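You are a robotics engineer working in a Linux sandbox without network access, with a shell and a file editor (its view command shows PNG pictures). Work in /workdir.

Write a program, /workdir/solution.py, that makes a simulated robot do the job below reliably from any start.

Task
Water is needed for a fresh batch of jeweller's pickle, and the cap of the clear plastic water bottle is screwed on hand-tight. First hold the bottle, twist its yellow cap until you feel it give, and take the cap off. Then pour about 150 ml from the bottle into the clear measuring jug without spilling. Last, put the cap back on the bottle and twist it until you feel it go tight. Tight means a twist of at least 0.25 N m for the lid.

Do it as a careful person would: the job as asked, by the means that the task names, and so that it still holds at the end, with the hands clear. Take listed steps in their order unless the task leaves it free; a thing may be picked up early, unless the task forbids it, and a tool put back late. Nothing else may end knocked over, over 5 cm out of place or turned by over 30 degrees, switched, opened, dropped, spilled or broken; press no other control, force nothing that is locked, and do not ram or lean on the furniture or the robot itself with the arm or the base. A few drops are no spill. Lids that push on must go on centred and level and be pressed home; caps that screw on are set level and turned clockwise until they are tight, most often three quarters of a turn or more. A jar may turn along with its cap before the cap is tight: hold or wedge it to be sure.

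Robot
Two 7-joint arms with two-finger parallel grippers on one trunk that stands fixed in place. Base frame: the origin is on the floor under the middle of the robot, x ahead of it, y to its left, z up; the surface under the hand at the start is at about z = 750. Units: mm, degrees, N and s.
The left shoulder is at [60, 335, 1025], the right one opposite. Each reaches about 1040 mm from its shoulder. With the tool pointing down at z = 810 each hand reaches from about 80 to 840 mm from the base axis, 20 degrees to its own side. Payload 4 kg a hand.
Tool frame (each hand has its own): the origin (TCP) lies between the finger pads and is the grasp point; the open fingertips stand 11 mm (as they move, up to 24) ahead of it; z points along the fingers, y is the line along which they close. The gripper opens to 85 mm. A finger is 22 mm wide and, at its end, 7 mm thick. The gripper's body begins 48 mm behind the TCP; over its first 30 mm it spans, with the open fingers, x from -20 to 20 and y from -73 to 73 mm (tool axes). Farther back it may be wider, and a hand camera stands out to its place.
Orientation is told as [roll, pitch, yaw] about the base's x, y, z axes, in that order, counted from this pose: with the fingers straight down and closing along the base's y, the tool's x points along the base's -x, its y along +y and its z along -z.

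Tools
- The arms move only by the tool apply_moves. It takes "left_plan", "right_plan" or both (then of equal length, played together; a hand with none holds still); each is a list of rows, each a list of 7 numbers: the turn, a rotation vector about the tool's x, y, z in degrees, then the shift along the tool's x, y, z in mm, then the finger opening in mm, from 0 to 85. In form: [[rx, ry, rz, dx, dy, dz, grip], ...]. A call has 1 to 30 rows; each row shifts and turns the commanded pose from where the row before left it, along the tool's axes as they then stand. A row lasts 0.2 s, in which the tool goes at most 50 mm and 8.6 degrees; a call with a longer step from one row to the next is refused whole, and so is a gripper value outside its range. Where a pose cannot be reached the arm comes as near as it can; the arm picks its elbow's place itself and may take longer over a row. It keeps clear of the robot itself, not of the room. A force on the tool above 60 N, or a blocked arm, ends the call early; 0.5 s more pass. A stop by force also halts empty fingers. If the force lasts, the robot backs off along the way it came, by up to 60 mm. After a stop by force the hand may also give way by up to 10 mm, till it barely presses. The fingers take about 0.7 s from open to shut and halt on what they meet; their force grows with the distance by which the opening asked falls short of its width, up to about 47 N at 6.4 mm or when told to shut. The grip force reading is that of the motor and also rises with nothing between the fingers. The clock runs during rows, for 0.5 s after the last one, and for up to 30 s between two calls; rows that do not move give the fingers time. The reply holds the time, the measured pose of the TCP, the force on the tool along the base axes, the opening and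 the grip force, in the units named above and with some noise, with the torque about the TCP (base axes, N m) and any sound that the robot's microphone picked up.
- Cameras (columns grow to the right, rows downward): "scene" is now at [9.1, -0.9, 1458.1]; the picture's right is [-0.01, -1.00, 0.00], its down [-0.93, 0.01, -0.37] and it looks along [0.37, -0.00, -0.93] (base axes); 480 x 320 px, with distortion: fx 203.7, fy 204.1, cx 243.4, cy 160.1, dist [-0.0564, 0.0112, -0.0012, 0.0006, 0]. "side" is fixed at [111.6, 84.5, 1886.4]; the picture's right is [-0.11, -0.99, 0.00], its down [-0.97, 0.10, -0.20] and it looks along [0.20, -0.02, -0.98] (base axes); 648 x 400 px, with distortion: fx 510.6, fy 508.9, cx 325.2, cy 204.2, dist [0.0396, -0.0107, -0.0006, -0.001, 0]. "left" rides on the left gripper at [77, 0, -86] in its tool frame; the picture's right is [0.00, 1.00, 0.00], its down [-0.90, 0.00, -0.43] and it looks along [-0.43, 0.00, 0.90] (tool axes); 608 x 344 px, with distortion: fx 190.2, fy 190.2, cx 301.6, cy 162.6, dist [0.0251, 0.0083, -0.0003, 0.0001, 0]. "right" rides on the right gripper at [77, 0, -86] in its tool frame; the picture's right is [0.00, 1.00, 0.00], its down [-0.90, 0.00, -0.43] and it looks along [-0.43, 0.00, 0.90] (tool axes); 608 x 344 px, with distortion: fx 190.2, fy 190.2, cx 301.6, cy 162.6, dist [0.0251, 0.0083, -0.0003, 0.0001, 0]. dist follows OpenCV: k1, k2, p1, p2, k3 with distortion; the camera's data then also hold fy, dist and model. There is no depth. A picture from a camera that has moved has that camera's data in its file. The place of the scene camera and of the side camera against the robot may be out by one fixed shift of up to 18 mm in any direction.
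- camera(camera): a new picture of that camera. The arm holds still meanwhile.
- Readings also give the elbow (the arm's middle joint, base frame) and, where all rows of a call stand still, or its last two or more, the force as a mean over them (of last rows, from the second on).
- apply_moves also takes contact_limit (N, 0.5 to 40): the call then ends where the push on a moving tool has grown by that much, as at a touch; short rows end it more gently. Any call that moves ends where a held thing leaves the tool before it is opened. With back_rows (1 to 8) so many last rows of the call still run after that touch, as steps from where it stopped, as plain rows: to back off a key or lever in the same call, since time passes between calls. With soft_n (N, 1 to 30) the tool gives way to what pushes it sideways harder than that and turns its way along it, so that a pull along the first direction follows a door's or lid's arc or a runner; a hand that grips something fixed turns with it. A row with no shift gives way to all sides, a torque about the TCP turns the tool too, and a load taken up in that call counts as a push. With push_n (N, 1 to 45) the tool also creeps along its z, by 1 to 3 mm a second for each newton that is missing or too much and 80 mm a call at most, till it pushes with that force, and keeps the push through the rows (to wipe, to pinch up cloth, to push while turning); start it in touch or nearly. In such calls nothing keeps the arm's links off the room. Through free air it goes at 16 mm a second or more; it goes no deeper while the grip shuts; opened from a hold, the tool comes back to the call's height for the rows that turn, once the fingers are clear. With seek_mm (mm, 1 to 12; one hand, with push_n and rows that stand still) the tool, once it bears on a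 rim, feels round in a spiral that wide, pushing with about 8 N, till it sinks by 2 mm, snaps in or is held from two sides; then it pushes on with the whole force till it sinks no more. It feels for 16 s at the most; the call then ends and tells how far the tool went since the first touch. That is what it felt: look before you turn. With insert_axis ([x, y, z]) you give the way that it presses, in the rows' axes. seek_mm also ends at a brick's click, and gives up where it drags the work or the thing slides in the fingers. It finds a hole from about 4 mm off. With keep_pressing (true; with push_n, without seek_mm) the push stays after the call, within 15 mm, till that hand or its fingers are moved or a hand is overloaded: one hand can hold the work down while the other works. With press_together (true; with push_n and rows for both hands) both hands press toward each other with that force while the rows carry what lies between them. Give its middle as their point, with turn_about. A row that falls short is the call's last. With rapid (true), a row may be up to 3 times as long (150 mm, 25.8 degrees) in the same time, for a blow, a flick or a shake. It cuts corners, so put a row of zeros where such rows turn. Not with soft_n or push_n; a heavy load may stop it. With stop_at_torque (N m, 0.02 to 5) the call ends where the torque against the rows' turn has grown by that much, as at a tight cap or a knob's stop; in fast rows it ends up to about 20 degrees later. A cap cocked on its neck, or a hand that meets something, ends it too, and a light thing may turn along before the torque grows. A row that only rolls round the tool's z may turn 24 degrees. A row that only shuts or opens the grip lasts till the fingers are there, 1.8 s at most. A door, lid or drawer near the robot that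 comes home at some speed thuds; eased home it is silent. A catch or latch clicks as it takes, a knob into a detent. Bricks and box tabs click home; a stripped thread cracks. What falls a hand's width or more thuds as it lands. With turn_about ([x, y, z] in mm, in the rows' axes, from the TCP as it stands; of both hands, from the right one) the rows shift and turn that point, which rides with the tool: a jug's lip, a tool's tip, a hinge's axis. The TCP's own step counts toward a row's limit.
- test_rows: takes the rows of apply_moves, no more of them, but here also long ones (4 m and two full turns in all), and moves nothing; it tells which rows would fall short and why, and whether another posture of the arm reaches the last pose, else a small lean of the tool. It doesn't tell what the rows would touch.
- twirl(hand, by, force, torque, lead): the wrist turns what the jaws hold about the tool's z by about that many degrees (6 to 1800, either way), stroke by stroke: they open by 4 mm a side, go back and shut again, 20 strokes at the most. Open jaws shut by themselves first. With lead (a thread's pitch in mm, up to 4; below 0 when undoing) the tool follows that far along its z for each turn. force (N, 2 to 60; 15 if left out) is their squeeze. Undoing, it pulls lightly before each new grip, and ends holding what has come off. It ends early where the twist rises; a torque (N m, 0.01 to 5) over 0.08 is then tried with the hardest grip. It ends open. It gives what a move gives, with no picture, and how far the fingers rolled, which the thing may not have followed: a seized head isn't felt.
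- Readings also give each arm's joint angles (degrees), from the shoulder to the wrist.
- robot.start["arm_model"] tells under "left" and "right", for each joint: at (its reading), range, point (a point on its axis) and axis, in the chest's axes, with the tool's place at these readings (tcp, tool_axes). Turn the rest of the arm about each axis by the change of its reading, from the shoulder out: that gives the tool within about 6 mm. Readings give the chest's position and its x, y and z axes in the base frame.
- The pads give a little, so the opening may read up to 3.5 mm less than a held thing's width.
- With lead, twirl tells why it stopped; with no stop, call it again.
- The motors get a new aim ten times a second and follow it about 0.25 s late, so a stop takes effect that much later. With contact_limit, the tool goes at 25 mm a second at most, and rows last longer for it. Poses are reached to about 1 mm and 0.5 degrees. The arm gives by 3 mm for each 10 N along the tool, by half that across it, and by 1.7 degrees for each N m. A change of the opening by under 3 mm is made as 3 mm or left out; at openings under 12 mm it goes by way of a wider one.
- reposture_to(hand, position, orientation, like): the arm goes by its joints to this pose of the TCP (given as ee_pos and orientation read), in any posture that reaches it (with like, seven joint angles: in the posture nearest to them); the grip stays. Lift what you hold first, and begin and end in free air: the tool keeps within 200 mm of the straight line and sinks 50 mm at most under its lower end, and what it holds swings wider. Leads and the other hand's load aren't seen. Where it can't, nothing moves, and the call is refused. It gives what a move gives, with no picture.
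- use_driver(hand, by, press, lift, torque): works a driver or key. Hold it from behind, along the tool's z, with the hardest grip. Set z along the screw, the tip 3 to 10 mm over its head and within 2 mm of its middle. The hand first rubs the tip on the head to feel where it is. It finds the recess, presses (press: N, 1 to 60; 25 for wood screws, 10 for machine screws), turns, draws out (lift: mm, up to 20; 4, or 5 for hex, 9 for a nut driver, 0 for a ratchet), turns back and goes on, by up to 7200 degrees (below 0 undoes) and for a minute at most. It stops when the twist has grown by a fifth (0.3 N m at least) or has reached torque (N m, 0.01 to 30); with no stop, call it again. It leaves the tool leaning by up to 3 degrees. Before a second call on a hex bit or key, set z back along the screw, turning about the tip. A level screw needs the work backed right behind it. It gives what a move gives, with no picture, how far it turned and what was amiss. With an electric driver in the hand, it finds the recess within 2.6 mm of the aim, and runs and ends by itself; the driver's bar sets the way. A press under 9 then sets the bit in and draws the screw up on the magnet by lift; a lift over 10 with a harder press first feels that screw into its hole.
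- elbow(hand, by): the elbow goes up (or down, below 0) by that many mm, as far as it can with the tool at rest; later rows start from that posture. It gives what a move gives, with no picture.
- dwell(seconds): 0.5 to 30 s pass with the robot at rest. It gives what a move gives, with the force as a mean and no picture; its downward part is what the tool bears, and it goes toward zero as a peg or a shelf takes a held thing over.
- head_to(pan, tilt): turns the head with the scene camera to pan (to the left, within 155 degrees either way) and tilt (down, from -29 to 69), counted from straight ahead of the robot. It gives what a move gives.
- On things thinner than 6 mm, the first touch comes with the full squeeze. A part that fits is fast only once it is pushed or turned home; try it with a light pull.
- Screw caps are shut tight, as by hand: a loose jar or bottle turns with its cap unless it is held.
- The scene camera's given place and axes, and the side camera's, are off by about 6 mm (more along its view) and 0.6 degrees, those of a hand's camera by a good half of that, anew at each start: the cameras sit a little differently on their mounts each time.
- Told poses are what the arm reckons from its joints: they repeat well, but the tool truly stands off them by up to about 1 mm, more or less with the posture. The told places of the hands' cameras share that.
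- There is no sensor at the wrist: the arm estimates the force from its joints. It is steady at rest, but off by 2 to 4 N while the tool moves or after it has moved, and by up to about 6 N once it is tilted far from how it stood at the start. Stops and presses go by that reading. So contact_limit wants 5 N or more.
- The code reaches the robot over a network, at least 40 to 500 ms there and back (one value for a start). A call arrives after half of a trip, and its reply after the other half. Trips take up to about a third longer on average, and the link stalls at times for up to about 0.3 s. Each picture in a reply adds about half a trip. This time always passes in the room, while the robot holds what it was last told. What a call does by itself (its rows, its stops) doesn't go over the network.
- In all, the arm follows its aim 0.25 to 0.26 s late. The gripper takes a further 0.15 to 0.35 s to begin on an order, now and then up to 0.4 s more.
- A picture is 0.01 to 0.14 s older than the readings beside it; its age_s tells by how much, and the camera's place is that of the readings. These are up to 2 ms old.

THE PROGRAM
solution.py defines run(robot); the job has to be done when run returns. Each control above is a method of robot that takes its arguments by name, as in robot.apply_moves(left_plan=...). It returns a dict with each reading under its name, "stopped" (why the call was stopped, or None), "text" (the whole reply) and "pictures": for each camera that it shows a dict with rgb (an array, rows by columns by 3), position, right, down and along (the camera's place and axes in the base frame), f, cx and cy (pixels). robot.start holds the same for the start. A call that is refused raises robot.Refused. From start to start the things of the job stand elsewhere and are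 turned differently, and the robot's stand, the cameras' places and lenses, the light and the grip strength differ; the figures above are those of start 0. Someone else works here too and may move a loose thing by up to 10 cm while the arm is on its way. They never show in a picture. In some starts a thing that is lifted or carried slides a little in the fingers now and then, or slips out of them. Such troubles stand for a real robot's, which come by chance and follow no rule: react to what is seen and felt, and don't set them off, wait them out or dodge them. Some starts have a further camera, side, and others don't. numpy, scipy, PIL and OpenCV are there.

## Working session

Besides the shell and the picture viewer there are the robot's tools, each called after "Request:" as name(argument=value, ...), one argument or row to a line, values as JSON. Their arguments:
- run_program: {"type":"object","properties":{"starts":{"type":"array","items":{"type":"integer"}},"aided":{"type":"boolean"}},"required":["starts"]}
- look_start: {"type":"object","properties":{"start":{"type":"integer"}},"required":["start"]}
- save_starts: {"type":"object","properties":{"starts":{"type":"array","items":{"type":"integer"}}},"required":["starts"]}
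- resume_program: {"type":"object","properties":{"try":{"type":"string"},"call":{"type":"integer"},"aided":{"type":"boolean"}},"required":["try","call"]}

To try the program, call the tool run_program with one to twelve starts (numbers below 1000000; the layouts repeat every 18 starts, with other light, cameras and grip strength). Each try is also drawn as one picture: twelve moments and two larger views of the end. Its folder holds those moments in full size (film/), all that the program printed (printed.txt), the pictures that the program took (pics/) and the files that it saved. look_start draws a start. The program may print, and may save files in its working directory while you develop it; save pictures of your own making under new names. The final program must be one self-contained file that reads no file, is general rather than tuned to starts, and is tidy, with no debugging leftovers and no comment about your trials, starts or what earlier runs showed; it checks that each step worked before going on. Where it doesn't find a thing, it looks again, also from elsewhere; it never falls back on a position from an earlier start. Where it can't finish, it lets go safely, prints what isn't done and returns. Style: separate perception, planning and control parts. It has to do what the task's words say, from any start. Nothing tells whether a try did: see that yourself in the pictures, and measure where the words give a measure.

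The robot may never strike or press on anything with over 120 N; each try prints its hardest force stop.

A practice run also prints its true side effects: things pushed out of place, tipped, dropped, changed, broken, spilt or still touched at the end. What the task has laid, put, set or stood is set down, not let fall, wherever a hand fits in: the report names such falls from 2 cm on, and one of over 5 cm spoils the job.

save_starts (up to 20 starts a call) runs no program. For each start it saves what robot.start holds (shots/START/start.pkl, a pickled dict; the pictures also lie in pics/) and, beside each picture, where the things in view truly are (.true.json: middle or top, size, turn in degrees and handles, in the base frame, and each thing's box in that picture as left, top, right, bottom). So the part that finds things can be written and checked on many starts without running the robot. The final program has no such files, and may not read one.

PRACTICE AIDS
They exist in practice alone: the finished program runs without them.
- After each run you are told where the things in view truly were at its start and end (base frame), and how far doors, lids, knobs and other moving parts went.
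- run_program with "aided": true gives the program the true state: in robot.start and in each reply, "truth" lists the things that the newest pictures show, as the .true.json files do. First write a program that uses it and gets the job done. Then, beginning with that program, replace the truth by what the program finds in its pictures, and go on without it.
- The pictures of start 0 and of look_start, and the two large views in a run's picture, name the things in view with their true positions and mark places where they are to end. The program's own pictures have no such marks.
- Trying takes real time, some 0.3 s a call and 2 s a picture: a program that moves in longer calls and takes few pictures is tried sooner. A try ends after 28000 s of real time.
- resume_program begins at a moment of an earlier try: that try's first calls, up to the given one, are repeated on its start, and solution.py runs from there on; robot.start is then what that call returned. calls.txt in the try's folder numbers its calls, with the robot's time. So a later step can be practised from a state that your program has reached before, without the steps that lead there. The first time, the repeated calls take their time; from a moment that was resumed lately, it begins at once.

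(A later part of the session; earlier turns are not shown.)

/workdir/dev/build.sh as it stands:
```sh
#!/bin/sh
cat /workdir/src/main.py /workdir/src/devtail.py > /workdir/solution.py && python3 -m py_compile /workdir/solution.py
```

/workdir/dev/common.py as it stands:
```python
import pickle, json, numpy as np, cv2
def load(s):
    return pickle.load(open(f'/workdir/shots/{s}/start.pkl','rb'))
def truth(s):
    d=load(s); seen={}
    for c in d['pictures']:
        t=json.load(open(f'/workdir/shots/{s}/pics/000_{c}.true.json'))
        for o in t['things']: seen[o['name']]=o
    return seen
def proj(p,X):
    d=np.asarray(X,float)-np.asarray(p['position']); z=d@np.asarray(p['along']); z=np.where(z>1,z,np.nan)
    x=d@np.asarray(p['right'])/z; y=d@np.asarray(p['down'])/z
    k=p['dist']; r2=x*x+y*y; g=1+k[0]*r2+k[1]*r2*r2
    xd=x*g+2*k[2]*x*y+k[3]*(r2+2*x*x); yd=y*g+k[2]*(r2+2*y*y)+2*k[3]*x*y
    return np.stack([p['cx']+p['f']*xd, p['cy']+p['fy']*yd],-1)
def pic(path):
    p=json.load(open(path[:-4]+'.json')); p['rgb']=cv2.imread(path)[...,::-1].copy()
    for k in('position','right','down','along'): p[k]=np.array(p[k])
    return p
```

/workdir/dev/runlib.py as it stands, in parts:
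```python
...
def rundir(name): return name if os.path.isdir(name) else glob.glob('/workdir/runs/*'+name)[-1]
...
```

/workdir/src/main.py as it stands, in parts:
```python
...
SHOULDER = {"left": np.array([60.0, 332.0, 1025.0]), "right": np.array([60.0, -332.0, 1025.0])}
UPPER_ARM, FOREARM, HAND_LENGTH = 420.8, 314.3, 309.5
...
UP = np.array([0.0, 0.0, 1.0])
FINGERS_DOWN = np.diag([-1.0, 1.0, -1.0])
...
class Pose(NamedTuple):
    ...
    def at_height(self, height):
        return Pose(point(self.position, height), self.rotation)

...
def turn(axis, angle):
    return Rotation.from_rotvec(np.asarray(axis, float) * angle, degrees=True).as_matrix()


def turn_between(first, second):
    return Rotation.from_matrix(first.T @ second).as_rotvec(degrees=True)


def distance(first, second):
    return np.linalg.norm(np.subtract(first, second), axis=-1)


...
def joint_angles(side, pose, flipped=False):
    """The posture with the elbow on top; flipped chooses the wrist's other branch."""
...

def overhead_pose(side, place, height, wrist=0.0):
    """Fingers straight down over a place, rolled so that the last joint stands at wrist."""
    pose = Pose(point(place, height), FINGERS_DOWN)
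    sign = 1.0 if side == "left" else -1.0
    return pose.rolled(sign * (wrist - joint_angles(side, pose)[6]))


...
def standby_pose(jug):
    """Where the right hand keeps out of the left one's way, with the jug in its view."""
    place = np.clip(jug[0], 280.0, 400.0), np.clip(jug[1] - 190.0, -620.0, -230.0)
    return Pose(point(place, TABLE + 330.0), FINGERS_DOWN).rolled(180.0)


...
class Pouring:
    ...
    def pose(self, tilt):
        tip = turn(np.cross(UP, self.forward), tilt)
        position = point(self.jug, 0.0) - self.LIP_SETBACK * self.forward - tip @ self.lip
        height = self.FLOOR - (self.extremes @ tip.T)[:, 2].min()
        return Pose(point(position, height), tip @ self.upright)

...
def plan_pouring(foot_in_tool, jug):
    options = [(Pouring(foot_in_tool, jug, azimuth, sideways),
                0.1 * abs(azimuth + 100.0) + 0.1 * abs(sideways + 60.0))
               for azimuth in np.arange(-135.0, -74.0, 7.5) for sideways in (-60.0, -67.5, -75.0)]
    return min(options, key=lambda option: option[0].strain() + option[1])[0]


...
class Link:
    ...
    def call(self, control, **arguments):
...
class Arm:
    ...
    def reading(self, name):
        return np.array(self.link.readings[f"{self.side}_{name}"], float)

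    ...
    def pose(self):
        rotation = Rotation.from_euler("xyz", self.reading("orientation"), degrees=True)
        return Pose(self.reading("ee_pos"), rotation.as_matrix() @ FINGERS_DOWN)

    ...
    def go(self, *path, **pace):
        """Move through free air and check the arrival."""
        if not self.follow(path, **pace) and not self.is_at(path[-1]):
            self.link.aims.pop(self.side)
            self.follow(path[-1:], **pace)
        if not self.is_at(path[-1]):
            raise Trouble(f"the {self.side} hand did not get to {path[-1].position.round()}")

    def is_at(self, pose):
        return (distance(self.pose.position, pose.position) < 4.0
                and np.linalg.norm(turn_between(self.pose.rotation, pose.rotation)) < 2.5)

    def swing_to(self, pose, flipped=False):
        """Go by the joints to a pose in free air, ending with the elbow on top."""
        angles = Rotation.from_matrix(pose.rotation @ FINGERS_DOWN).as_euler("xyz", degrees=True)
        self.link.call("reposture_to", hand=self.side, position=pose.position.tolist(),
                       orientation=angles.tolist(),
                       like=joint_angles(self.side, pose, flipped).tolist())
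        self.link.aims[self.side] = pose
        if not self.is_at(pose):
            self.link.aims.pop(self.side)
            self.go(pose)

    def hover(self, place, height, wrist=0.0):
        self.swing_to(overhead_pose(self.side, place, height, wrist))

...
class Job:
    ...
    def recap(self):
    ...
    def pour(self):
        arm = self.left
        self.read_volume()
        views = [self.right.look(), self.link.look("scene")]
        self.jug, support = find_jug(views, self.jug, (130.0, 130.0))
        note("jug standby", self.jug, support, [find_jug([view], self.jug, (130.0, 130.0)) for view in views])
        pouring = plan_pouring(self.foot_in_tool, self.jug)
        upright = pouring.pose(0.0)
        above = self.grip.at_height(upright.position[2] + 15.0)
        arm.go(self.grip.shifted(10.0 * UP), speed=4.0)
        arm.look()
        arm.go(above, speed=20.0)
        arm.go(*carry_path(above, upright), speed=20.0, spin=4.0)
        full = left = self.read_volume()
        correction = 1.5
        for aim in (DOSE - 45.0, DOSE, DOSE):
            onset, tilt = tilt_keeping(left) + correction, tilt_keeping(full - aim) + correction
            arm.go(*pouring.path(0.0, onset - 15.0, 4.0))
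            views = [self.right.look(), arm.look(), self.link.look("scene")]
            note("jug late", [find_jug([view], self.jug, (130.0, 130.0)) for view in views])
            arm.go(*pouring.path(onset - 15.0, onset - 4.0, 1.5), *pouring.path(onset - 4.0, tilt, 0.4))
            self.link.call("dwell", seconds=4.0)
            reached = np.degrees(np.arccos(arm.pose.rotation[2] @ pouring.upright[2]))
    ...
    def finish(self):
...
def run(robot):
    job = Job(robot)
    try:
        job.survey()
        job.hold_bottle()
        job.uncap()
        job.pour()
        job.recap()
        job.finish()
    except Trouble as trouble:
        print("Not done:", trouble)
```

Request:
run_program(
  starts=[0,1,2,4,5,6,7,8],
  aided=true,
)

```text
start 0: the program ran to its end; ended at 303 s after 136 calls; force stops 0; side effects: none; picture: runs/009_start0/film.png
truly, at the start (base frame, mm): water bottle middle [392.0, 246.0, 856.0], turned 14.0 degrees; measuring jug middle [388.0, -236.0, 822.0], turned -81.0 degrees; lid middle [392.0, 246.0, 960.0], turned 14.0 degrees; butane can middle [677.0, 350.0, 833.0], turned 90.0 degrees
truly, at the end (base frame, mm): water bottle middle [391.0, 246.0, 856.0], turned 14.0 degrees; measuring jug middle [388.0, -236.0, 822.0], turned -81.0 degrees; lid middle [391.0, 246.0, 960.0], turned 133.0 degrees; brush pot middle [660.0, -480.0, 792.0], turned 90.0 degrees; flux brush middle [635.0, -339.0, 753.0], turned 94.0 degrees; butane can middle [677.0, 350.0, 833.0], turned 90.0 degrees; bench lamp middle [760.0, -576.0, 985.0], turned 90.0 degrees
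truly, parts that move: lilac case lid turns from 0 (shut) to 105 (open) degrees: -0 at the start, -0 to -0 on the way, -0 at the end; torch igniter button slides from 0 (shut) to 5 (open) mm: -0 at the start, -0 to -0 on the way, -0 at the end; torch gas knob turns from 0 (shut) to 120 (open) degrees: 0 at the start, 0 to 0 on the way, 0 at the end; third hand swivel turns from -80 (shut) to 80 (open) degrees: 0 at the start, 0 to 0 on the way, 0 at the end; third hand arm turns from -25 (shut) to 50 (open) degrees: 0 at the start, 0 to 0 on the way, 0 at the end; third hand jaw turns from 0 (shut) to 10 (open) degrees: -0 at the start, -0 to -0 on the way, -0 at the end

start 1: the program ran to its end; ended at 351 s after 148 calls; force stops 0; side effects: none; picture: runs/009_start1/film.png
truly, at the start (base frame, mm): water bottle middle [216.0, 108.0, 856.0], turned 80.0 degrees; measuring jug middle [335.0, -232.0, 822.0], turned -131.0 degrees; lid middle [216.0, 108.0, 960.0], turned 80.0 degrees; steel heat shield middle [539.0, -95.0, 785.0], turned 90.0 degrees; butane can middle [422.0, 350.0, 833.0], turned 90.0 degrees; third hand swivel middle [640.0, -121.0, 818.0], turned to 0.0 degrees (shut -80.0, open 80.0); quench bowl middle [555.0, -225.0, 773.0], turned 90.0 degrees; lilac case lid middle [522.0, 53.0, 822.0], turned to -0.0 degrees (shut 0.0, open 105.0); third hand arm middle [660.0, -151.0, 818.0], turned to 0.0 degrees (shut -25.0, open 50.0); third hand jaw middle [670.0, -189.0, 826.0], turned to -0.0 degrees (shut 0.0, open 10.0); torch igniter button middle [665.0, 225.0, 897.0], slid to -0.0 (shut 0.0, open 5.0); torch gas knob middle [665.0, 250.0, 875.0], turned to 0.0 degrees (shut 0.0, open 120.0); flux brush middle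 [484.0, -339.0, 753.0], turned 94.0 degrees; third hand stand middle [640.0, -122.0, 781.0], turned 90.0 degrees; lilac case middle [522.0, 53.0, 784.0], turned 90.0 degrees; flux dish middle [570.0, -350.0, 760.0], turned 90.0 degrees
truly, at the end (base frame, mm): water bottle middle [216.0, 108.0, 856.0], turned 70.0 degrees; measuring jug middle [335.0, -232.0, 822.0], turned -131.0 degrees; lid middle [216.0, 108.0, 960.0], turned 80.0 degrees; brush pot middle [510.0, -480.0, 792.0], turned 90.0 degrees; flux brush middle [484.0, -339.0, 753.0], turned 94.0 degrees; bench lamp middle [610.0, -576.0, 985.0], turned 90.0 degrees; flux dish middle [570.0, -350.0, 760.0], turned 90.0 degrees; quench bowl middle [555.0, -225.0, 773.0], turned 90.0 degrees; lamp button middle [564.0, -616.0, 776.0], slid to -0.0 (shut 0.0, open 3.0); lilac case lid middle [522.0, 53.0, 822.0], turned to -0.0 degrees (shut 0.0, open 105.0); butane can middle [422.0, 350.0, 833.0], turned 90.0 degrees
truly, parts that move: third hand swivel turns from -80 (shut) to 80 (open) degrees: 0 at the start, 0 to 0 on the way, 0 at the end; lilac case lid turns from 0 (shut) to 105 (open) degrees: -0 at the start, -0 to -0 on the way, -0 at the end; third hand arm turns from -25 (shut) to 50 (open) degrees: 0 at the start, 0 to 0 on the way, 0 at the end; third hand jaw turns from 0 (shut) to 10 (open) degrees: -0 at the start, -0 to -0 on the way, -0 at the end; torch igniter button slides from 0 (shut) to 5 (open) mm: -0 at the start, -0 to -0 on the way, -0 at the end; torch gas knob turns from 0 (shut) to 120 (open) degrees: 0 at the start, 0 to 0 on the way, 0 at the end; lamp button slides from 0 (shut) to 3 (open) mm: -0 at the start, -0 to -0 on the way, -0 at the end

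start 2: the program ran to its end; ended at 259 s after 108 calls; force stops 0; side effects: none; picture: runs/009_start2/film.png
truly, at the start (base frame, mm): water bottle middle [286.0, -17.0, 856.0], turned 169.0 degrees; measuring jug middle [307.0, -328.0, 822.0], turned 169.0 degrees; lid middle [286.0, -17.0, 960.0], turned 169.0 degrees; lilac case lid middle [522.0, 104.0, 822.0], turned to -0.0 degrees (shut 0.0, open 105.0); steel heat shield middle [539.0, -45.0, 785.0], turned 90.0 degrees; lilac case middle [521.0, 104.0, 784.0], turned 90.0 degrees; torch igniter button middle [665.0, 275.0, 897.0], slid to -0.0 (shut 0.0, open 5.0); third hand swivel middle [640.0, -71.0, 818.0], turned to 0.0 degrees (shut -80.0, open 80.0); third hand arm middle [660.0, -101.0, 818.0], turned to 0.0 degrees (shut -25.0, open 50.0); torch gas knob middle [665.0, 300.0, 875.0], turned to 0.0 degrees (shut 0.0, open 120.0); butane can middle [480.0, 322.0, 833.0], turned 90.0 degrees; third hand jaw middle [670.0, -139.0, 826.0], turned to -0.0 degrees (shut 0.0, open 10.0)
truly, at the end (base frame, mm): water bottle middle [286.0, -17.0, 856.0], turned 169.0 degrees; measuring jug middle [307.0, -328.0, 822.0], turned 169.0 degrees; lid middle [286.0, -17.0, 960.0], turned 164.0 degrees; bench lamp middle [610.0, -526.0, 985.0], turned 90.0 degrees; brush pot middle [510.0, -430.0, 792.0], turned 90.0 degrees; lilac case lid middle [522.0, 104.0, 822.0], turned to -0.0 degrees (shut 0.0, open 105.0); lamp button middle [564.0, -566.0, 776.0], slid to -0.0 (shut 0.0, open 3.0); lilac case middle [521.0, 104.0, 784.0], turned 90.0 degrees; butane can middle [480.0, 322.0, 833.0], turned 90.0 degrees; steel heat shield middle [539.0, -45.0, 785.0], turned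 90.0 degrees; flux brush middle [484.0, -289.0, 753.0], turned 94.0 degrees; bench lamp plug middle [550.0, -868.0, 900.0], turned -180.0 degrees
truly, parts that move: lilac case lid turns from 0 (shut) to 105 (open) degrees: -0 at the start, -0 to -0 on the way, -0 at the end; torch igniter button slides from 0 (shut) to 5 (open) mm: -0 at the start, -0 to -0 on the way, -0 at the end; third hand swivel turns from -80 (shut) to 80 (open) degrees: 0 at the start, 0 to 0 on the way, 0 at the end; third hand arm turns from -25 (shut) to 50 (open) degrees: 0 at the start, 0 to 0 on the way, 0 at the end; torch gas knob turns from 0 (shut) to 120 (open) degrees: 0 at the start, 0 to 0 on the way, 0 at the end; third hand jaw turns from 0 (shut) to 10 (open) degrees: -0 at the start, -0 to -0 on the way, -0 at the end; lamp button slides from 0 (shut) to 3 (open) mm: -0 at the start, -0 to -0 on the way, -0 at the end

start 4: the program ran to its end; ended at 34 s after 11 calls; force stops 0; side effects: none; picture: runs/009_start4/film.png
truly, at the start (base frame, mm): water bottle middle [215.0, 186.0, 856.0], turned -17.0 degrees; measuring jug middle [248.0, -26.0, 822.0], turned 99.0 degrees; lid middle [215.0, 186.0, 960.0], turned -17.0 degrees; butane can middle [413.0, 450.0, 833.0], turned 90.0 degrees; lilac case lid middle [522.0, 154.0, 822.0], turned to -0.0 degrees (shut 0.0, open 105.0); steel heat shield middle [538.0, 5.0, 785.0], turned 90.0 degrees; lilac case middle [521.0, 154.0, 784.0], turned 90.0 degrees; ring cone middle [433.0, 550.0, 789.0], turned 90.0 degrees; third hand swivel middle [640.0, -21.0, 818.0], turned to 0.0 degrees (shut -80.0, open 80.0); torch igniter button middle [665.0, 325.0, 897.0], slid to -0.0 (shut 0.0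, open 5.0); quench bowl middle [555.0, -125.0, 773.0], turned 90.0 degrees; third hand arm middle [660.0, -51.0, 818.0], turned to 0.0 degrees (shut -25.0, open 50.0); torch gas knob middle [665.0, 350.0, 875.0], turned to 0.0 degrees (shut 0.0, open 120.0); third hand jaw middle [670.0, -89.0, 826.0], turned to -0.0 degrees (shut 0.0, open 10.0); third hand stand middle [640.0, -21.0, 781.0], turned 90.0 degrees; vice jaw middle [574.0, 690.0, 803.0], slid to 0.0 (shut 0.0, open 38.0)
truly, at the end (base frame, mm): water bottle middle [215.0, 186.0, 856.0], turned -17.0 degrees; measuring jug middle [248.0, -26.0, 822.0], turned 99.0 degrees; lid middle [215.0, 186.0, 960.0], turned -17.0 degrees; flux brush middle [484.0, -239.0, 753.0], turned 94.0 degrees; brush pot middle [510.0, -380.0, 792.0], turned 90.0 degrees; quench bowl middle [555.0, -125.0, 773.0], turned 90.0 degrees; flux dish middle [570.0, -250.0, 760.0], turned 90.0 degrees; lilac case lid middle [522.0, 154.0, 822.0], turned to -0.0 degrees (shut 0.0, open 105.0); butane can middle [413.0, 450.0, 833.0], turned 90.0 degrees
truly, parts that move: lilac case lid turns from 0 (shut) to 105 (open) degrees: -0 at the start, -0 to -0 on the way, -0 at the end; third hand swivel turns from -80 (shut) to 80 (open) degrees: 0 at the start, 0 to 0 on the way, 0 at the end; torch igniter button slides from 0 (shut) to 5 (open) mm: -0 at the start, -0 to -0 on the way, -0 at the end; third hand arm turns from -25 (shut) to 50 (open) degrees: 0 at the start, 0 to 0 on the way, 0 at the end; torch gas knob turns from 0 (shut) to 120 (open) degrees: 0 at the start, 0 to 0 on the way, 0 at the end; third hand jaw turns from 0 (shut) to 10 (open) degrees: -0 at the start, -0 to -0 on the way, -0 at the end; vice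 jaw slides from 0 (shut) to 38 (open) mm: 0 at the start, 0 to 0 on the way, 0 at the end
Not done: the robot refused reposture_to: it found no way there; nothing moved

start 5: the program ran to its end; ended at 271 s after 110 calls; force stops 0; side effects: none; picture: runs/009_start5/film.png
truly, at the start (base frame, mm): water bottle middle [294.0, 76.0, 856.0], turned -20.0 degrees; measuring jug middle [246.0, -288.0, 822.0], turned 176.0 degrees; lid middle [294.0, 76.0, 960.0], turned -20.0 degrees; lilac case lid middle [522.0, 53.0, 822.0], turned to -0.0 degrees (shut 0.0, open 105.0); butane can middle [480.0, 220.0, 833.0], turned 90.0 degrees; lilac case middle [522.0, 53.0, 784.0], turned 90.0 degrees; torch igniter button middle [665.0, 225.0, 897.0], slid to -0.0 (shut 0.0, open 5.0); steel heat shield middle [539.0, -95.0, 785.0], turned 90.0 degrees; torch gas knob middle [665.0, 250.0, 875.0], turned to 0.0 degrees (shut 0.0, open 120.0)
truly, at the end (base frame, mm): water bottle middle [293.0, 76.0, 856.0], turned -23.0 degrees; measuring jug middle [246.0, -288.0, 822.0], turned 176.0 degrees; lid middle [293.0, 76.0, 960.0], turned -32.0 degrees; butane can middle [480.0, 220.0, 833.0], turned 90.0 degrees; brush pot middle [510.0, -480.0, 792.0], turned 90.0 degrees; lilac case lid middle [522.0, 53.0, 822.0], turned to -0.0 degrees (shut 0.0, open 105.0); bench lamp middle [610.0, -576.0, 985.0], turned 90.0 degrees; flux brush middle [484.0, -339.0, 753.0], turned 94.0 degrees; ring cone middle [500.0, 320.0, 789.0], turned 90.0 degrees; lilac case middle [522.0, 53.0, 784.0], turned 90.0 degrees
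truly, parts that move: lilac case lid turns from 0 (shut) to 105 (open) degrees: -0 at the start, -0 to -0 on the way, -0 at the end; torch igniter button slides from 0 (shut) to 5 (open) mm: -0 at the start, -0 to -0 on the way, -0 at the end; torch gas knob turns from 0 (shut) to 120 (open) degrees: 0 at the start, 0 to 0 on the way, 0 at the end; lamp button slides from 0 (shut) to 3 (open) mm: -0 at the start, -0 to -0 on the way, -0 at the end; third hand swivel turns from -80 (shut) to 80 (open) degrees: 0 at the start, 0 to 0 on the way, 0 at the end; third hand arm turns from -25 (shut) to 50 (open) degrees: 0 at the start, 0 to 0 on the way, 0 at the end; third hand jaw turns from 0 (shut) to 10 (open) degrees: -0 at the start, -0 to -0 on the way, -0 at the end

start 6: the program ran to its end; ended at 47 s after 22 calls; force stops 0; side effects: none; picture: runs/009_start6/film.png
truly, at the start (base frame, mm): water bottle middle [263.0, 261.0, 856.0], turned -102.0 degrees; measuring jug middle [342.0, -135.0, 822.0], turned 71.0 degrees; lid middle [263.0, 261.0, 960.0], turned -102.0 degrees; lilac case lid middle [522.0, 103.0, 822.0], turned to -0.0 degrees (shut 0.0, open 105.0); steel heat shield middle [539.0, -45.0, 785.0], turned 90.0 degrees; lilac case middle [522.0, 103.0, 784.0], turned 90.0 degrees; third hand swivel middle [640.0, -71.0, 818.0], turned to 0.0 degrees (shut -80.0, open 80.0); butane can middle [405.0, 400.0, 833.0], turned 90.0 degrees; torch igniter button middle [665.0, 275.0, 897.0], slid to -0.0 (shut 0.0, open 5.0); third hand arm middle [660.0, -101.0, 818.0], turned to 0.0 degrees (shut -25.0, open 50.0)
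truly, at the end (base frame, mm): water bottle middle [263.0, 251.0, 856.0], turned -102.0 degrees; measuring jug middle [342.0, -135.0, 822.0], turned 71.0 degrees; lid middle [263.0, 251.0, 960.0], turned -102.0 degrees; brush pot middle [510.0, -430.0, 792.0], turned 90.0 degrees; flux brush middle [484.0, -289.0, 753.0], turned 94.0 degrees; butane can middle [405.0, 400.0, 833.0], turned 90.0 degrees; flux dish middle [570.0, -300.0, 760.0], turned 90.0 degrees; bench lamp middle [610.0, -526.0, 985.0], turned 90.0 degrees; quench bowl middle [555.0, -175.0, 773.0], turned 90.0 degrees; lilac case lid middle [522.0, 103.0, 822.0], turned to -0.0 degrees (shut 0.0, open 105.0); lamp button middle [564.0, -566.0, 776.0], slid to -0.0 (shut 0.0, open 3.0)
truly, parts that move: lilac case lid turns from 0 (shut) to 105 (open) degrees: -0 at the start, -0 to -0 on the way, -0 at the end; third hand swivel turns from -80 (shut) to 80 (open) degrees: 0 at the start, 0 to 0 on the way, 0 at the end; torch igniter button slides from 0 (shut) to 5 (open) mm: -0 at the start, -0 to -0 on the way, -0 at the end; third hand arm turns from -25 (shut) to 50 (open) degrees: 0 at the start, 0 to 0 on the way, 0 at the end; third hand jaw turns from 0 (shut) to 10 (open) degrees: -0 at the start, -0 to -0 on the way, -0 at the end; lamp button slides from 0 (shut) to 3 (open) mm: -0 at the start, -0 to -0 on the way, -0 at the end; torch gas knob turns from 0 (shut) to 120 (open) degrees: 0 at the start, 0 to 0 on the way, 0 at the end
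Not done: the robot refused reposture_to: it found no way there; nothing moved

start 7: the program ran to its end; ended at 239 s after 110 calls; force stops 0; side effects: none; picture: runs/009_start7/film.png
truly, at the start (base frame, mm): water bottle middle [292.0, 209.0, 856.0], turned -15.0 degrees; measuring jug middle [263.0, -270.0, 822.0], turned -116.0 degrees; lid middle [292.0, 209.0, 960.0], turned -15.0 degrees; butane can middle [480.0, 354.0, 833.0], turned 90.0 degrees; torch igniter button middle [665.0, 325.0, 897.0], slid to -0.0 (shut 0.0, open 5.0); torch gas knob middle [665.0, 350.0, 875.0], turned to 0.0 degrees (shut 0.0, open 120.0); ring cone middle [500.0, 454.0, 789.0], turned 90.0 degrees; lilac case lid middle [522.0, 154.0, 822.0], turned to -0.0 degrees (shut 0.0, open 105.0); butane blowtorch middle [665.0, 310.0, 821.0], turned 90.0 degrees; steel heat shield middle [538.0, 5.0, 785.0], turned 90.0 degrees; lilac case middle [521.0, 154.0, 784.0], turned 90.0 degrees
truly, at the end (base frame, mm): water bottle middle [294.0, 210.0, 856.0], turned -15.0 degrees; measuring jug middle [263.0, -270.0, 822.0], turned -116.0 degrees; lid middle [294.0, 210.0, 960.0], turned -15.0 degrees; butane can middle [480.0, 354.0, 833.0], turned 90.0 degrees; brush pot middle [510.0, -380.0, 792.0], turned 90.0 degrees; bench lamp middle [610.0, -476.0, 985.0], turned 90.0 degrees; lilac case lid middle [522.0, 154.0, 822.0], turned to -0.0 degrees (shut 0.0, open 105.0); lamp button middle [564.0, -516.0, 776.0], slid to -0.0 (shut 0.0, open 3.0); flux brush middle [484.0, -239.0, 753.0], turned 94.0 degrees; torch igniter button middle [665.0, 325.0, 897.0], slid to -0.0 (shut 0.0, open 5.0); ring cone middle [500.0, 454.0, 789.0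], turned 90.0 degrees
truly, parts that move: torch igniter button slides from 0 (shut) to 5 (open) mm: -0 at the start, -0 to -0 on the way, -0 at the end; torch gas knob turns from 0 (shut) to 120 (open) degrees: 0 at the start, 0 to 0 on the way, 0 at the end; lilac case lid turns from 0 (shut) to 105 (open) degrees: -0 at the start, -0 to -0 on the way, -0 at the end; lamp button slides from 0 (shut) to 3 (open) mm: -0 at the start, -0 to -0 on the way, -0 at the end; third hand swivel turns from -80 (shut) to 80 (open) degrees: 0 at the start, 0 to 0 on the way, 0 at the end; third hand jaw turns from 0 (shut) to 10 (open) degrees: -0 at the start, -0 to -0 on the way, -0 at the end; third hand arm turns from -25 (shut) to 50 (open) degrees: 0 at the start, 0 to 0 on the way, 0 at the end

start 8: the program ran to its end; ended at 41 s after 22 calls; force stops 0; side effects: none; picture: runs/009_start8/film.png
truly, at the start (base frame, mm): water bottle middle [265.0, 263.0, 856.0], turned 60.0 degrees; measuring jug middle [366.0, -328.0, 822.0], turned -94.0 degrees; lid middle [265.0, 263.0, 960.0], turned 60.0 degrees; butane can middle [480.0, 407.0, 833.0], turned 90.0 degrees; torch igniter button middle [665.0, 225.0, 897.0], slid to -0.0 (shut 0.0, open 5.0); torch gas knob middle [665.0, 250.0, 875.0], turned to 0.0 degrees (shut 0.0, open 120.0); lilac case lid middle [522.0, 53.0, 822.0], turned to -0.0 degrees (shut 0.0, open 105.0)
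truly, at the end (base frame, mm): water bottle middle [266.0, 253.0, 856.0], turned 59.0 degrees; measuring jug middle [366.0, -328.0, 822.0], turned -94.0 degrees; lid middle [266.0, 253.0, 960.0], turned 59.0 degrees; brush pot middle [510.0, -480.0, 792.0], turned 90.0 degrees; bench lamp middle [610.0, -576.0, 985.0], turned 90.0 degrees; lamp button middle [564.0, -616.0, 776.0], slid to -0.0 (shut 0.0, open 3.0); flux brush middle [484.0, -339.0, 753.0], turned 94.0 degrees; butane can middle [480.0, 407.0, 833.0], turned 90.0 degrees; flux dish middle [570.0, -350.0, 760.0], turned 90.0 degrees; lilac case lid middle [522.0, 53.0, 822.0], turned to -0.0 degrees (shut 0.0, open 105.0)
truly, parts that move: torch igniter button slides from 0 (shut) to 5 (open) mm: -0 at the start, -0 to -0 on the way, -0 at the end; torch gas knob turns from 0 (shut) to 120 (open) degrees: 0 at the start, 0 to 0 on the way, 0 at the end; lilac case lid turns from 0 (shut) to 105 (open) degrees: -0 at the start, -0 to -0 on the way, -0 at the end; third hand jaw turns from 0 (shut) to 10 (open) degrees: -0 at the start, -0 to -0 on the way, -0 at the end; third hand swivel turns from -80 (shut) to 80 (open) degrees: 0 at the start, 0 to 0 on the way, 0 at the end; third hand arm turns from -25 (shut) to 50 (open) degrees: 0 at the start, 0 to 0 on the way, 0 at the end; lamp button slides from 0 (shut) to 3 (open) mm: -0 at the start, -0 to -0 on the way, -0 at the end
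Not done: the robot refused reposture_to: it found no way there; nothing moved
```

```bash
cd /workdir/runs; for s in 0 1 2 5 7; do echo "== $s"; grep -E '#|>>' 009_start$s/log.txt | grep -vE 'cap seen|cap guess|jug first' | sed 's/^ *//; s/stopped in row/row/' | cut -c1-130 | awk '/^# twist/{printf "%s/%s ",$3,$4; next}{print}'; done; for s in 4 6 8; do tail -n 2 009_start$s/log.txt | cut -c1-160; grep 'work pl' 009_start$s/log.txt; done
```

```text
== 0
# jug above [390.0 -220.0] 1.27
# cap left [391.8 246.7] [-1.0 -3.3]
# work place [391.8 186.7] -90.0
# shift check [389.0 247.5]
# approach [2.5 7.7 0.0] [-2.0 -2.5 -7.4]
# approach [1.5 7.5 0.0] [-1.9 -1.5 -7.2]
# approach [1.5 -1.2 -1.3] [-0.9 -1.5 1.5]
# held [1.7 -1.8 -1.4]
# cap right [391.9 185.4] [3.1 -0.7]
# level 136.0 0.0785 405.1 [-0.8 2.7 0.2] raw 132.0
# jug standby [395.0 -225.0] 0.777 (([385.0 -220.0] 0.776) ([405.0 -230.0] 0.927))
# level 137.0 0.0941 407.7 [-1.1 1.9 1.1] raw 133.5
# jug late (([385.0 -220.0] 0.785) ([390.0 -220.0] 0.597) ([405.0 -230.0] 0.93))
# level 106.5 0.0782 318.3 [-0.4 1.0 2.1] raw 106.5
# poured 89.4 onset 76.8 tilt 83.2 83.0 corr 2.24
# jug late (([395.0 -215.0] 0.708) ([390.0 -220.0] 0.397) ([400.0 -230.0] 0.951))
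# level 85.0 0.085 252.6 [0.5 1.1 2.0] raw 84.0
# poured 155.1 onset 83.2 tilt 86.0 85.8 corr 2.01
# level 84.0 0.0917 249.5 [-1.0 1.2 1.8] raw 83.5
>> row 15 (right hand): the force on the tool changed by as much as was asked; the commanded pose now lies on the row's line, as f
130.0/-0.08 260.0/0.195 >> row 3 (right hand): the torque grew by the amount asked; the commanded pose is now the measured one
265.5/-0.26 268.5/0.095 271.5/0.43 274.5/0.495 277.5/0.745 # released 0.165
# cap left [391.8 186.8] [-1.1 -3.1]
# shift check [389.2 187.9]
== 1
# jug above [345.0 -220.0] 0.907
# cap left [215.8 107.1] [3.9 0.2]
# work place [305.8 107.1] -95.0
# shift check [220.3 107.7]
# approach [-0.9 -4.1 0.0] [1.1 0.5 4.0]
# approach [-1.1 -0.5 0.0] [0.2 1.0 0.6]
# approach [-1.4 -6.5 0.3] [2.0 0.8 6.3]
# held [-1.5 -9.4 -0.6]
# cap right [306.5 108.5] [1.6 -0.6]
# level 131.0 0.0823 391.8 [2.6 -5.3 6.4] raw 137.5
# jug standby [350.0 -220.0] 0.81 (([350.0 -220.0] 0.713) ([355.0 -220.0] 0.923))
# level 132.5 0.0894 395.9 [2.7 -4.9 6.8] raw 139.5
# jug late (([350.0 -220.0] 0.718) ([345.0 -225.0] 0.405) ([355.0 -220.0] 0.943))
# level 100.5 0.0897 300.0 [3.1 -5.2 7.0] raw 110.0
# poured 96.0 onset 77.9 tilt 83.8 84.0 corr 1.92
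# jug late (([350.0 -215.0] 0.667) ([340.0 -230.0] 0.457) ([355.0 -220.0] 1.02))
# level 87.0 0.0922 258.7 [2.3 -2.9 5.1] raw 92.0
# poured 137.3 onset 83.8 tilt 86.2 86.1 corr 2.48
# jug late (([345.0 -215.0] 0.719) ([345.0 -230.0] 0.389) ([355.0 -220.0] 1))
# level 82.5 0.09 244.9 [2.6 -2.5 4.6] raw 87.5
# poured 151.0 onset 86.2 tilt 86.8 86.7 corr 2.44
>> row 11 (left hand): the force on the tool changed by as much as was asked; the commanded pose now lies on the row's line, as fa
# level 83.0 0.0905 246.4 [1.8 -2.2 4.2] raw 86.5
>> row 13 (right hand): the force on the tool changed by as much as was asked; the commanded pose now lies on the row's line, as f
130.0/0.04 260.0/0.165 390.0/0.275 393.0/0.325 396.0/0.44 399.0/0.375 402.0/0.405 405.0/0.705 # released -0.105
# cap left [306.9 105.8] [4.2 0.2]
# shift check [310.6 107.3]
== 2
# jug above [325.0 -330.0] 1.22
# cap left [286.4 -17.4] [-3.6 -1.7]
# work place [286.4 -17.4] -100.0
# approach [1.0 5.7 0.0] [-1.5 0.0 -5.5]
# approach [0.3 4.0 0.0] [-1.0 0.4 -3.8]
# approach [-0.3 4.8 1.3] [0.0 1.2 -4.9]
# held [-0.5 1.3 -0.5]
# cap right [286.0 -16.5] [4.1 1.1]
# level 125.5 0.0913 376.1 [0.7 1.2 -2.2] raw 123.5
# jug standby [330.0 -335.0] 0.879 (([330.0 -330.0] 0.869) ([330.0 -345.0] 1.11))
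# level 124.0 0.0822 371.6 [0.2 0.8 -1.8] raw 123.0
# jug late (([330.0 -330.0] 0.812) ([320.0 -330.0] 0.4) ([330.0 -345.0] 1.13))
# level 94.0 0.0964 280.1 [-0.1 0.8 -1.6] raw 93.0
# poured 91.6 onset 79.7 tilt 84.9 84.8 corr 2.11
# jug late (([330.0 -325.0] 0.773) ([320.0 -330.0] 0.398) ([330.0 -345.0] 0.998))
# level 74.0 0.0966 218.9 [0.5 -0.3 -0.5] raw 75.0
# poured 152.7 onset 84.9 tilt 87.5 87.4 corr 1.99
# level 73.5 0.0925 217.4 [0.9 -0.3 -0.5] raw 74.5
>> row 8 (right hand): the force on the tool changed by as much as was asked; the commanded pose now lies on the row's line, as fa
130.0/0.08 260.0/-0.225 390.0/0.31 393.0/0.39 396.0/0.43 399.0/0.62 # released 0.05
== 5
# jug above [255.0 -290.0] 1.12
# cap left [293.5 75.9] [1.3 0.4]
# work place [293.5 75.9] -100.0
# approach [-0.8 -1.0 0.0] [0.3 0.6 1.1]
# approach [-0.9 -1.1 0.0] [0.3 0.7 1.2]
# approach [-1.3 -6.3 -1.7] [0.1 0.2 6.6]
# held [-1.7 -6.8 -1.6]
# cap right [293.3 75.5] [-5.6 -0.5]
# level 136.5 0.0943 406.4 [0.9 -1.1 4.2] raw 137.5
# jug standby [265.0 -290.0] 0.765 (([255.0 -280.0] 0.739) ([270.0 -290.0] 0.979))
# level 136.5 0.0883 406.4 [0.4 -1.8 5.2] raw 139.0
# jug late (([255.0 -280.0] 0.733) ([260.0 -290.0] 0.493) ([270.0 -290.0] 1.01))
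# level 105.5 0.0898 315.2 [1.2 -1.5 4.6] raw 108.5
# poured 91.2 onset 77.0 tilt 83.3 83.0 corr 2.15
# jug late (([255.0 -280.0] 0.748) ([260.0 -290.0] 0.368) ([270.0 -295.0] 1.06))
# level 83.5 0.0986 248.0 [0.3 -1.1 5.5] raw 86.5
# poured 158.4 onset 83.3 tilt 86.0 85.7 corr 1.78
>> row 11 (left hand): the force on the tool changed by as much as was asked; the commanded pose now lies on the row's line, as fa
# level 84.5 0.0983 251.0 [1.5 -1.7 4.9] raw 88.5
>> row 8 (right hand): the force on the tool changed by as much as was asked; the commanded pose now lies on the row's line, as fa
130.0/0.03 260.0/-0.035 390.0/0.39 393.0/0.4 396.0/0.52 399.0/0.455 402.0/0.51 405.0/0.655 # released -0.12
== 7
# jug above [270.0 -255.0] 1.06
# cap left [291.7 208.5] [2.5 2.9]
# work place [291.7 208.5] -90.0
# approach [-4.1 3.0 0.0] [-0.8 4.1 -2.9]
# approach [-4.0 0.4 0.0] [-0.1 4.0 -0.4]
# approach [-3.5 0.3 4.0] [3.8 3.5 -1.3]
# held [-3.8 -2.8 0.4]
# cap right [291.7 209.9] [-0.9 1.1]
# level 129.5 0.0943 387.6 [3.9 -3.1 -1.7] raw 133.5
# jug standby [270.0 -250.0] 0.889 (([270.0 -255.0] 0.789) ([270.0 -245.0] 1.08))
# level 128.0 0.0807 383.3 [3.0 -3.8 -0.8] raw 135.5
# jug late (([270.0 -255.0] 0.79) ([265.0 -255.0] 0.541) ([270.0 -245.0] 1.13))
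# level 99.5 0.0888 296.9 [3.7 -3.7 -0.9] raw 106.0
# poured 86.4 onset 78.9 tilt 84.4 84.2 corr 2.35
# jug late (([270.0 -255.0] 0.852) ([265.0 -260.0] 0.389) ([270.0 -245.0] 1.12))
# level 78.5 0.0943 232.7 [4.4 -4.2 -0.6] raw 87.0
# poured 150.6 onset 84.4 tilt 87.2 87.2 corr 2.32
# level 78.5 0.0922 232.7 [4.3 -4.1 -0.9] raw 85.5
>> row 11 (right hand): the force on the tool changed by as much as was asked; the commanded pose now lies on the row's line, as f
130.0/-0.005 260.0/0.1 390.0/0.47 393.0/0.51 396.0/0.54 399.0/0.54 402.0/0.495 405.0/0.995 # released 0.005
      # work place [216.0 184.5] -105.0
10 L apply3  t=34 p 213.9 191.5 1130.1 o 0.1 0.1 -157.3 F -0.5 -0.1 -0.4 M 0.04 0.08 -0.14 w 85.1 q 38 -15 -2 103 -1 91 -63 | M -0.03 w 85.1
      # work place [216.0 184.5] -105.0
20 L apply3  t=45 p 263.4 250.6 1050.6 o 0.2 0 -135.2 F 0.9 0.8 -1.8 M -0.16 0.1 -0.05 w 60.3 q 17 -12 -3 116 -1 76 -64 | M 0.11 w 85.2
21 L apply3  t=47 p 263.3 250.7 1130.5 o 0.2 0 -135.1 F 1.1 0.1 -2 M 0.03 0.33 -0.04 w 85.2 q 16 -13 -3 102 -1 91 -64 | M 0.12 w 85.2
      # work place [263.7 250.6] -90.0
20 L apply3  t=39 p 264.3 252.2 1049.6 o 0.4 0.1 -133.9 F 0.2 0.7 -0.7 M -0.04 0.21 -0.06 w 60.4 q 16 -12 -4 116 -1 76 -65 | M 0.02 w 85.2
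21 L apply3  t=41 p 264 252.1 1129.9 o 0.3 0 -134 F -0.1 0.4 -1.5 M -0.06 0.14 -0.26 w 85.2 q 18 -13 -2 102 -0 91 -66 | M 0.01 w 85.2
      # work place [264.4 252.1] -90.0
```

```bash
cd /workdir/src; cat > ../dev/ed.py <<'E'
s=open('/workdir/src/main.py').read()
def rep(a,b):
    global s
    assert s.count(a)>=1,a
    s=s.replace(a,b)
def between(a,b,new):
    global s
    i=s.index(a); j=s.index(b,i); s=s[:i]+new+s[j:]
def save(): open('/workdir/src/main.py','w').write(s)
E
PYTHONPATH=../dev python3 - <<'E'
from ed import *
rep('''def overhead_pose(''','''def tool_pose(side, angles):
    """The pose that the joint angles give."""
    sign = 1.0 if side == "left" else -1.0
    q1, q2, q3, q4, q5, q6, q7 = angles
    upper = turn(UP, -sign * q1) @ turn((0, 1, 0), q2)
    fore = upper @ turn(UP, sign * q3) @ turn((0, 1, 0), q4)
    hand = fore @ turn(UP, sign * q5) @ turn((0, 1, 0), q6) @ turn(UP, sign * q7 + 180.0)
    links = UPPER_ARM * upper + FOREARM * fore + HAND_LENGTH * hand
    return Pose(SHOULDER[side] + links[:, 2], hand)


def overhead_pose(''')
between('''    def swing_to(self''','''    def hover(''','''    def _reposture(self, pose, like):
        angles = Rotation.from_matrix(pose.rotation @ FINGERS_DOWN).as_euler("xyz", degrees=True)
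        self.link.call("reposture_to", hand=self.side, position=pose.position.tolist(),
                       orientation=angles.tolist(), like=like.tolist())
        self.link.aims[self.side] = pose

    def swing_to(self, pose, flipped=False):
        """Go by the joints to a pose in free air, in stages if the robot finds no way at once."""
        start, goal = self.reading("joint angles"), joint_angles(self.side, pose, flipped)
        try:
            self._reposture(pose, goal)
        except Trouble:
            floor = min(self.pose.position[2], pose.position[2])
            for share in (0.3, 0.7):
                like = start + share * (goal - start)
                stage = tool_pose(self.side, like)
                self._reposture(stage.at_height(max(stage.position[2], floor)), like)
            self._reposture(pose, goal)
        if not self.is_at(pose):
            self.link.aims.pop(self.side)
            self.go(pose)

''')
rep("correction = 1.5","correction = 2.1")
save()
E
cd ../dev; python3 - <<'E'
from runlib import *
for r in json.load(open(rundir('009_start1')+'/rec.json'))[::25]:
    for h in('left','right'):
        P=M.tool_pose(h,r['r'][h+'_joint angles']); Q=pose(r,h); print(np.round(M.distance(P.position,Q.position),1),np.round(np.linalg.norm(M.turn_between(P.rotation,Q.rotation)),1),end=' | ')
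E
./build.sh; cd ..; python3 - <<'E'
s=open('solution.py').read()
s=s.replace("pouring = plan_pouring(self.foot_in_tool, self.jug)","pouring = plan_pouring(self.foot_in_tool, self.jug + (20, -130))")
s=s.replace("np.clip(jug[1] - 190.0, -620.0, -230.0)","np.clip(jug[1] - 320.0, -620.0, -230.0)")
s=s.replace("        job.recap()\n        job.finish()\n","")
open('solution.py','w').write(s)
E
```

```text
9.1 0.1 | 7.9 0.1 | 2.7 0.1 | 3.0 0.0 | 3.3 0.1 | 6.5 0.1 | 2.6 0.1 | 4.7 0.0 | 5.0 0.1 | 2.5 0.1 | 5.2 0.1 | 2.7 0.1 | 
```

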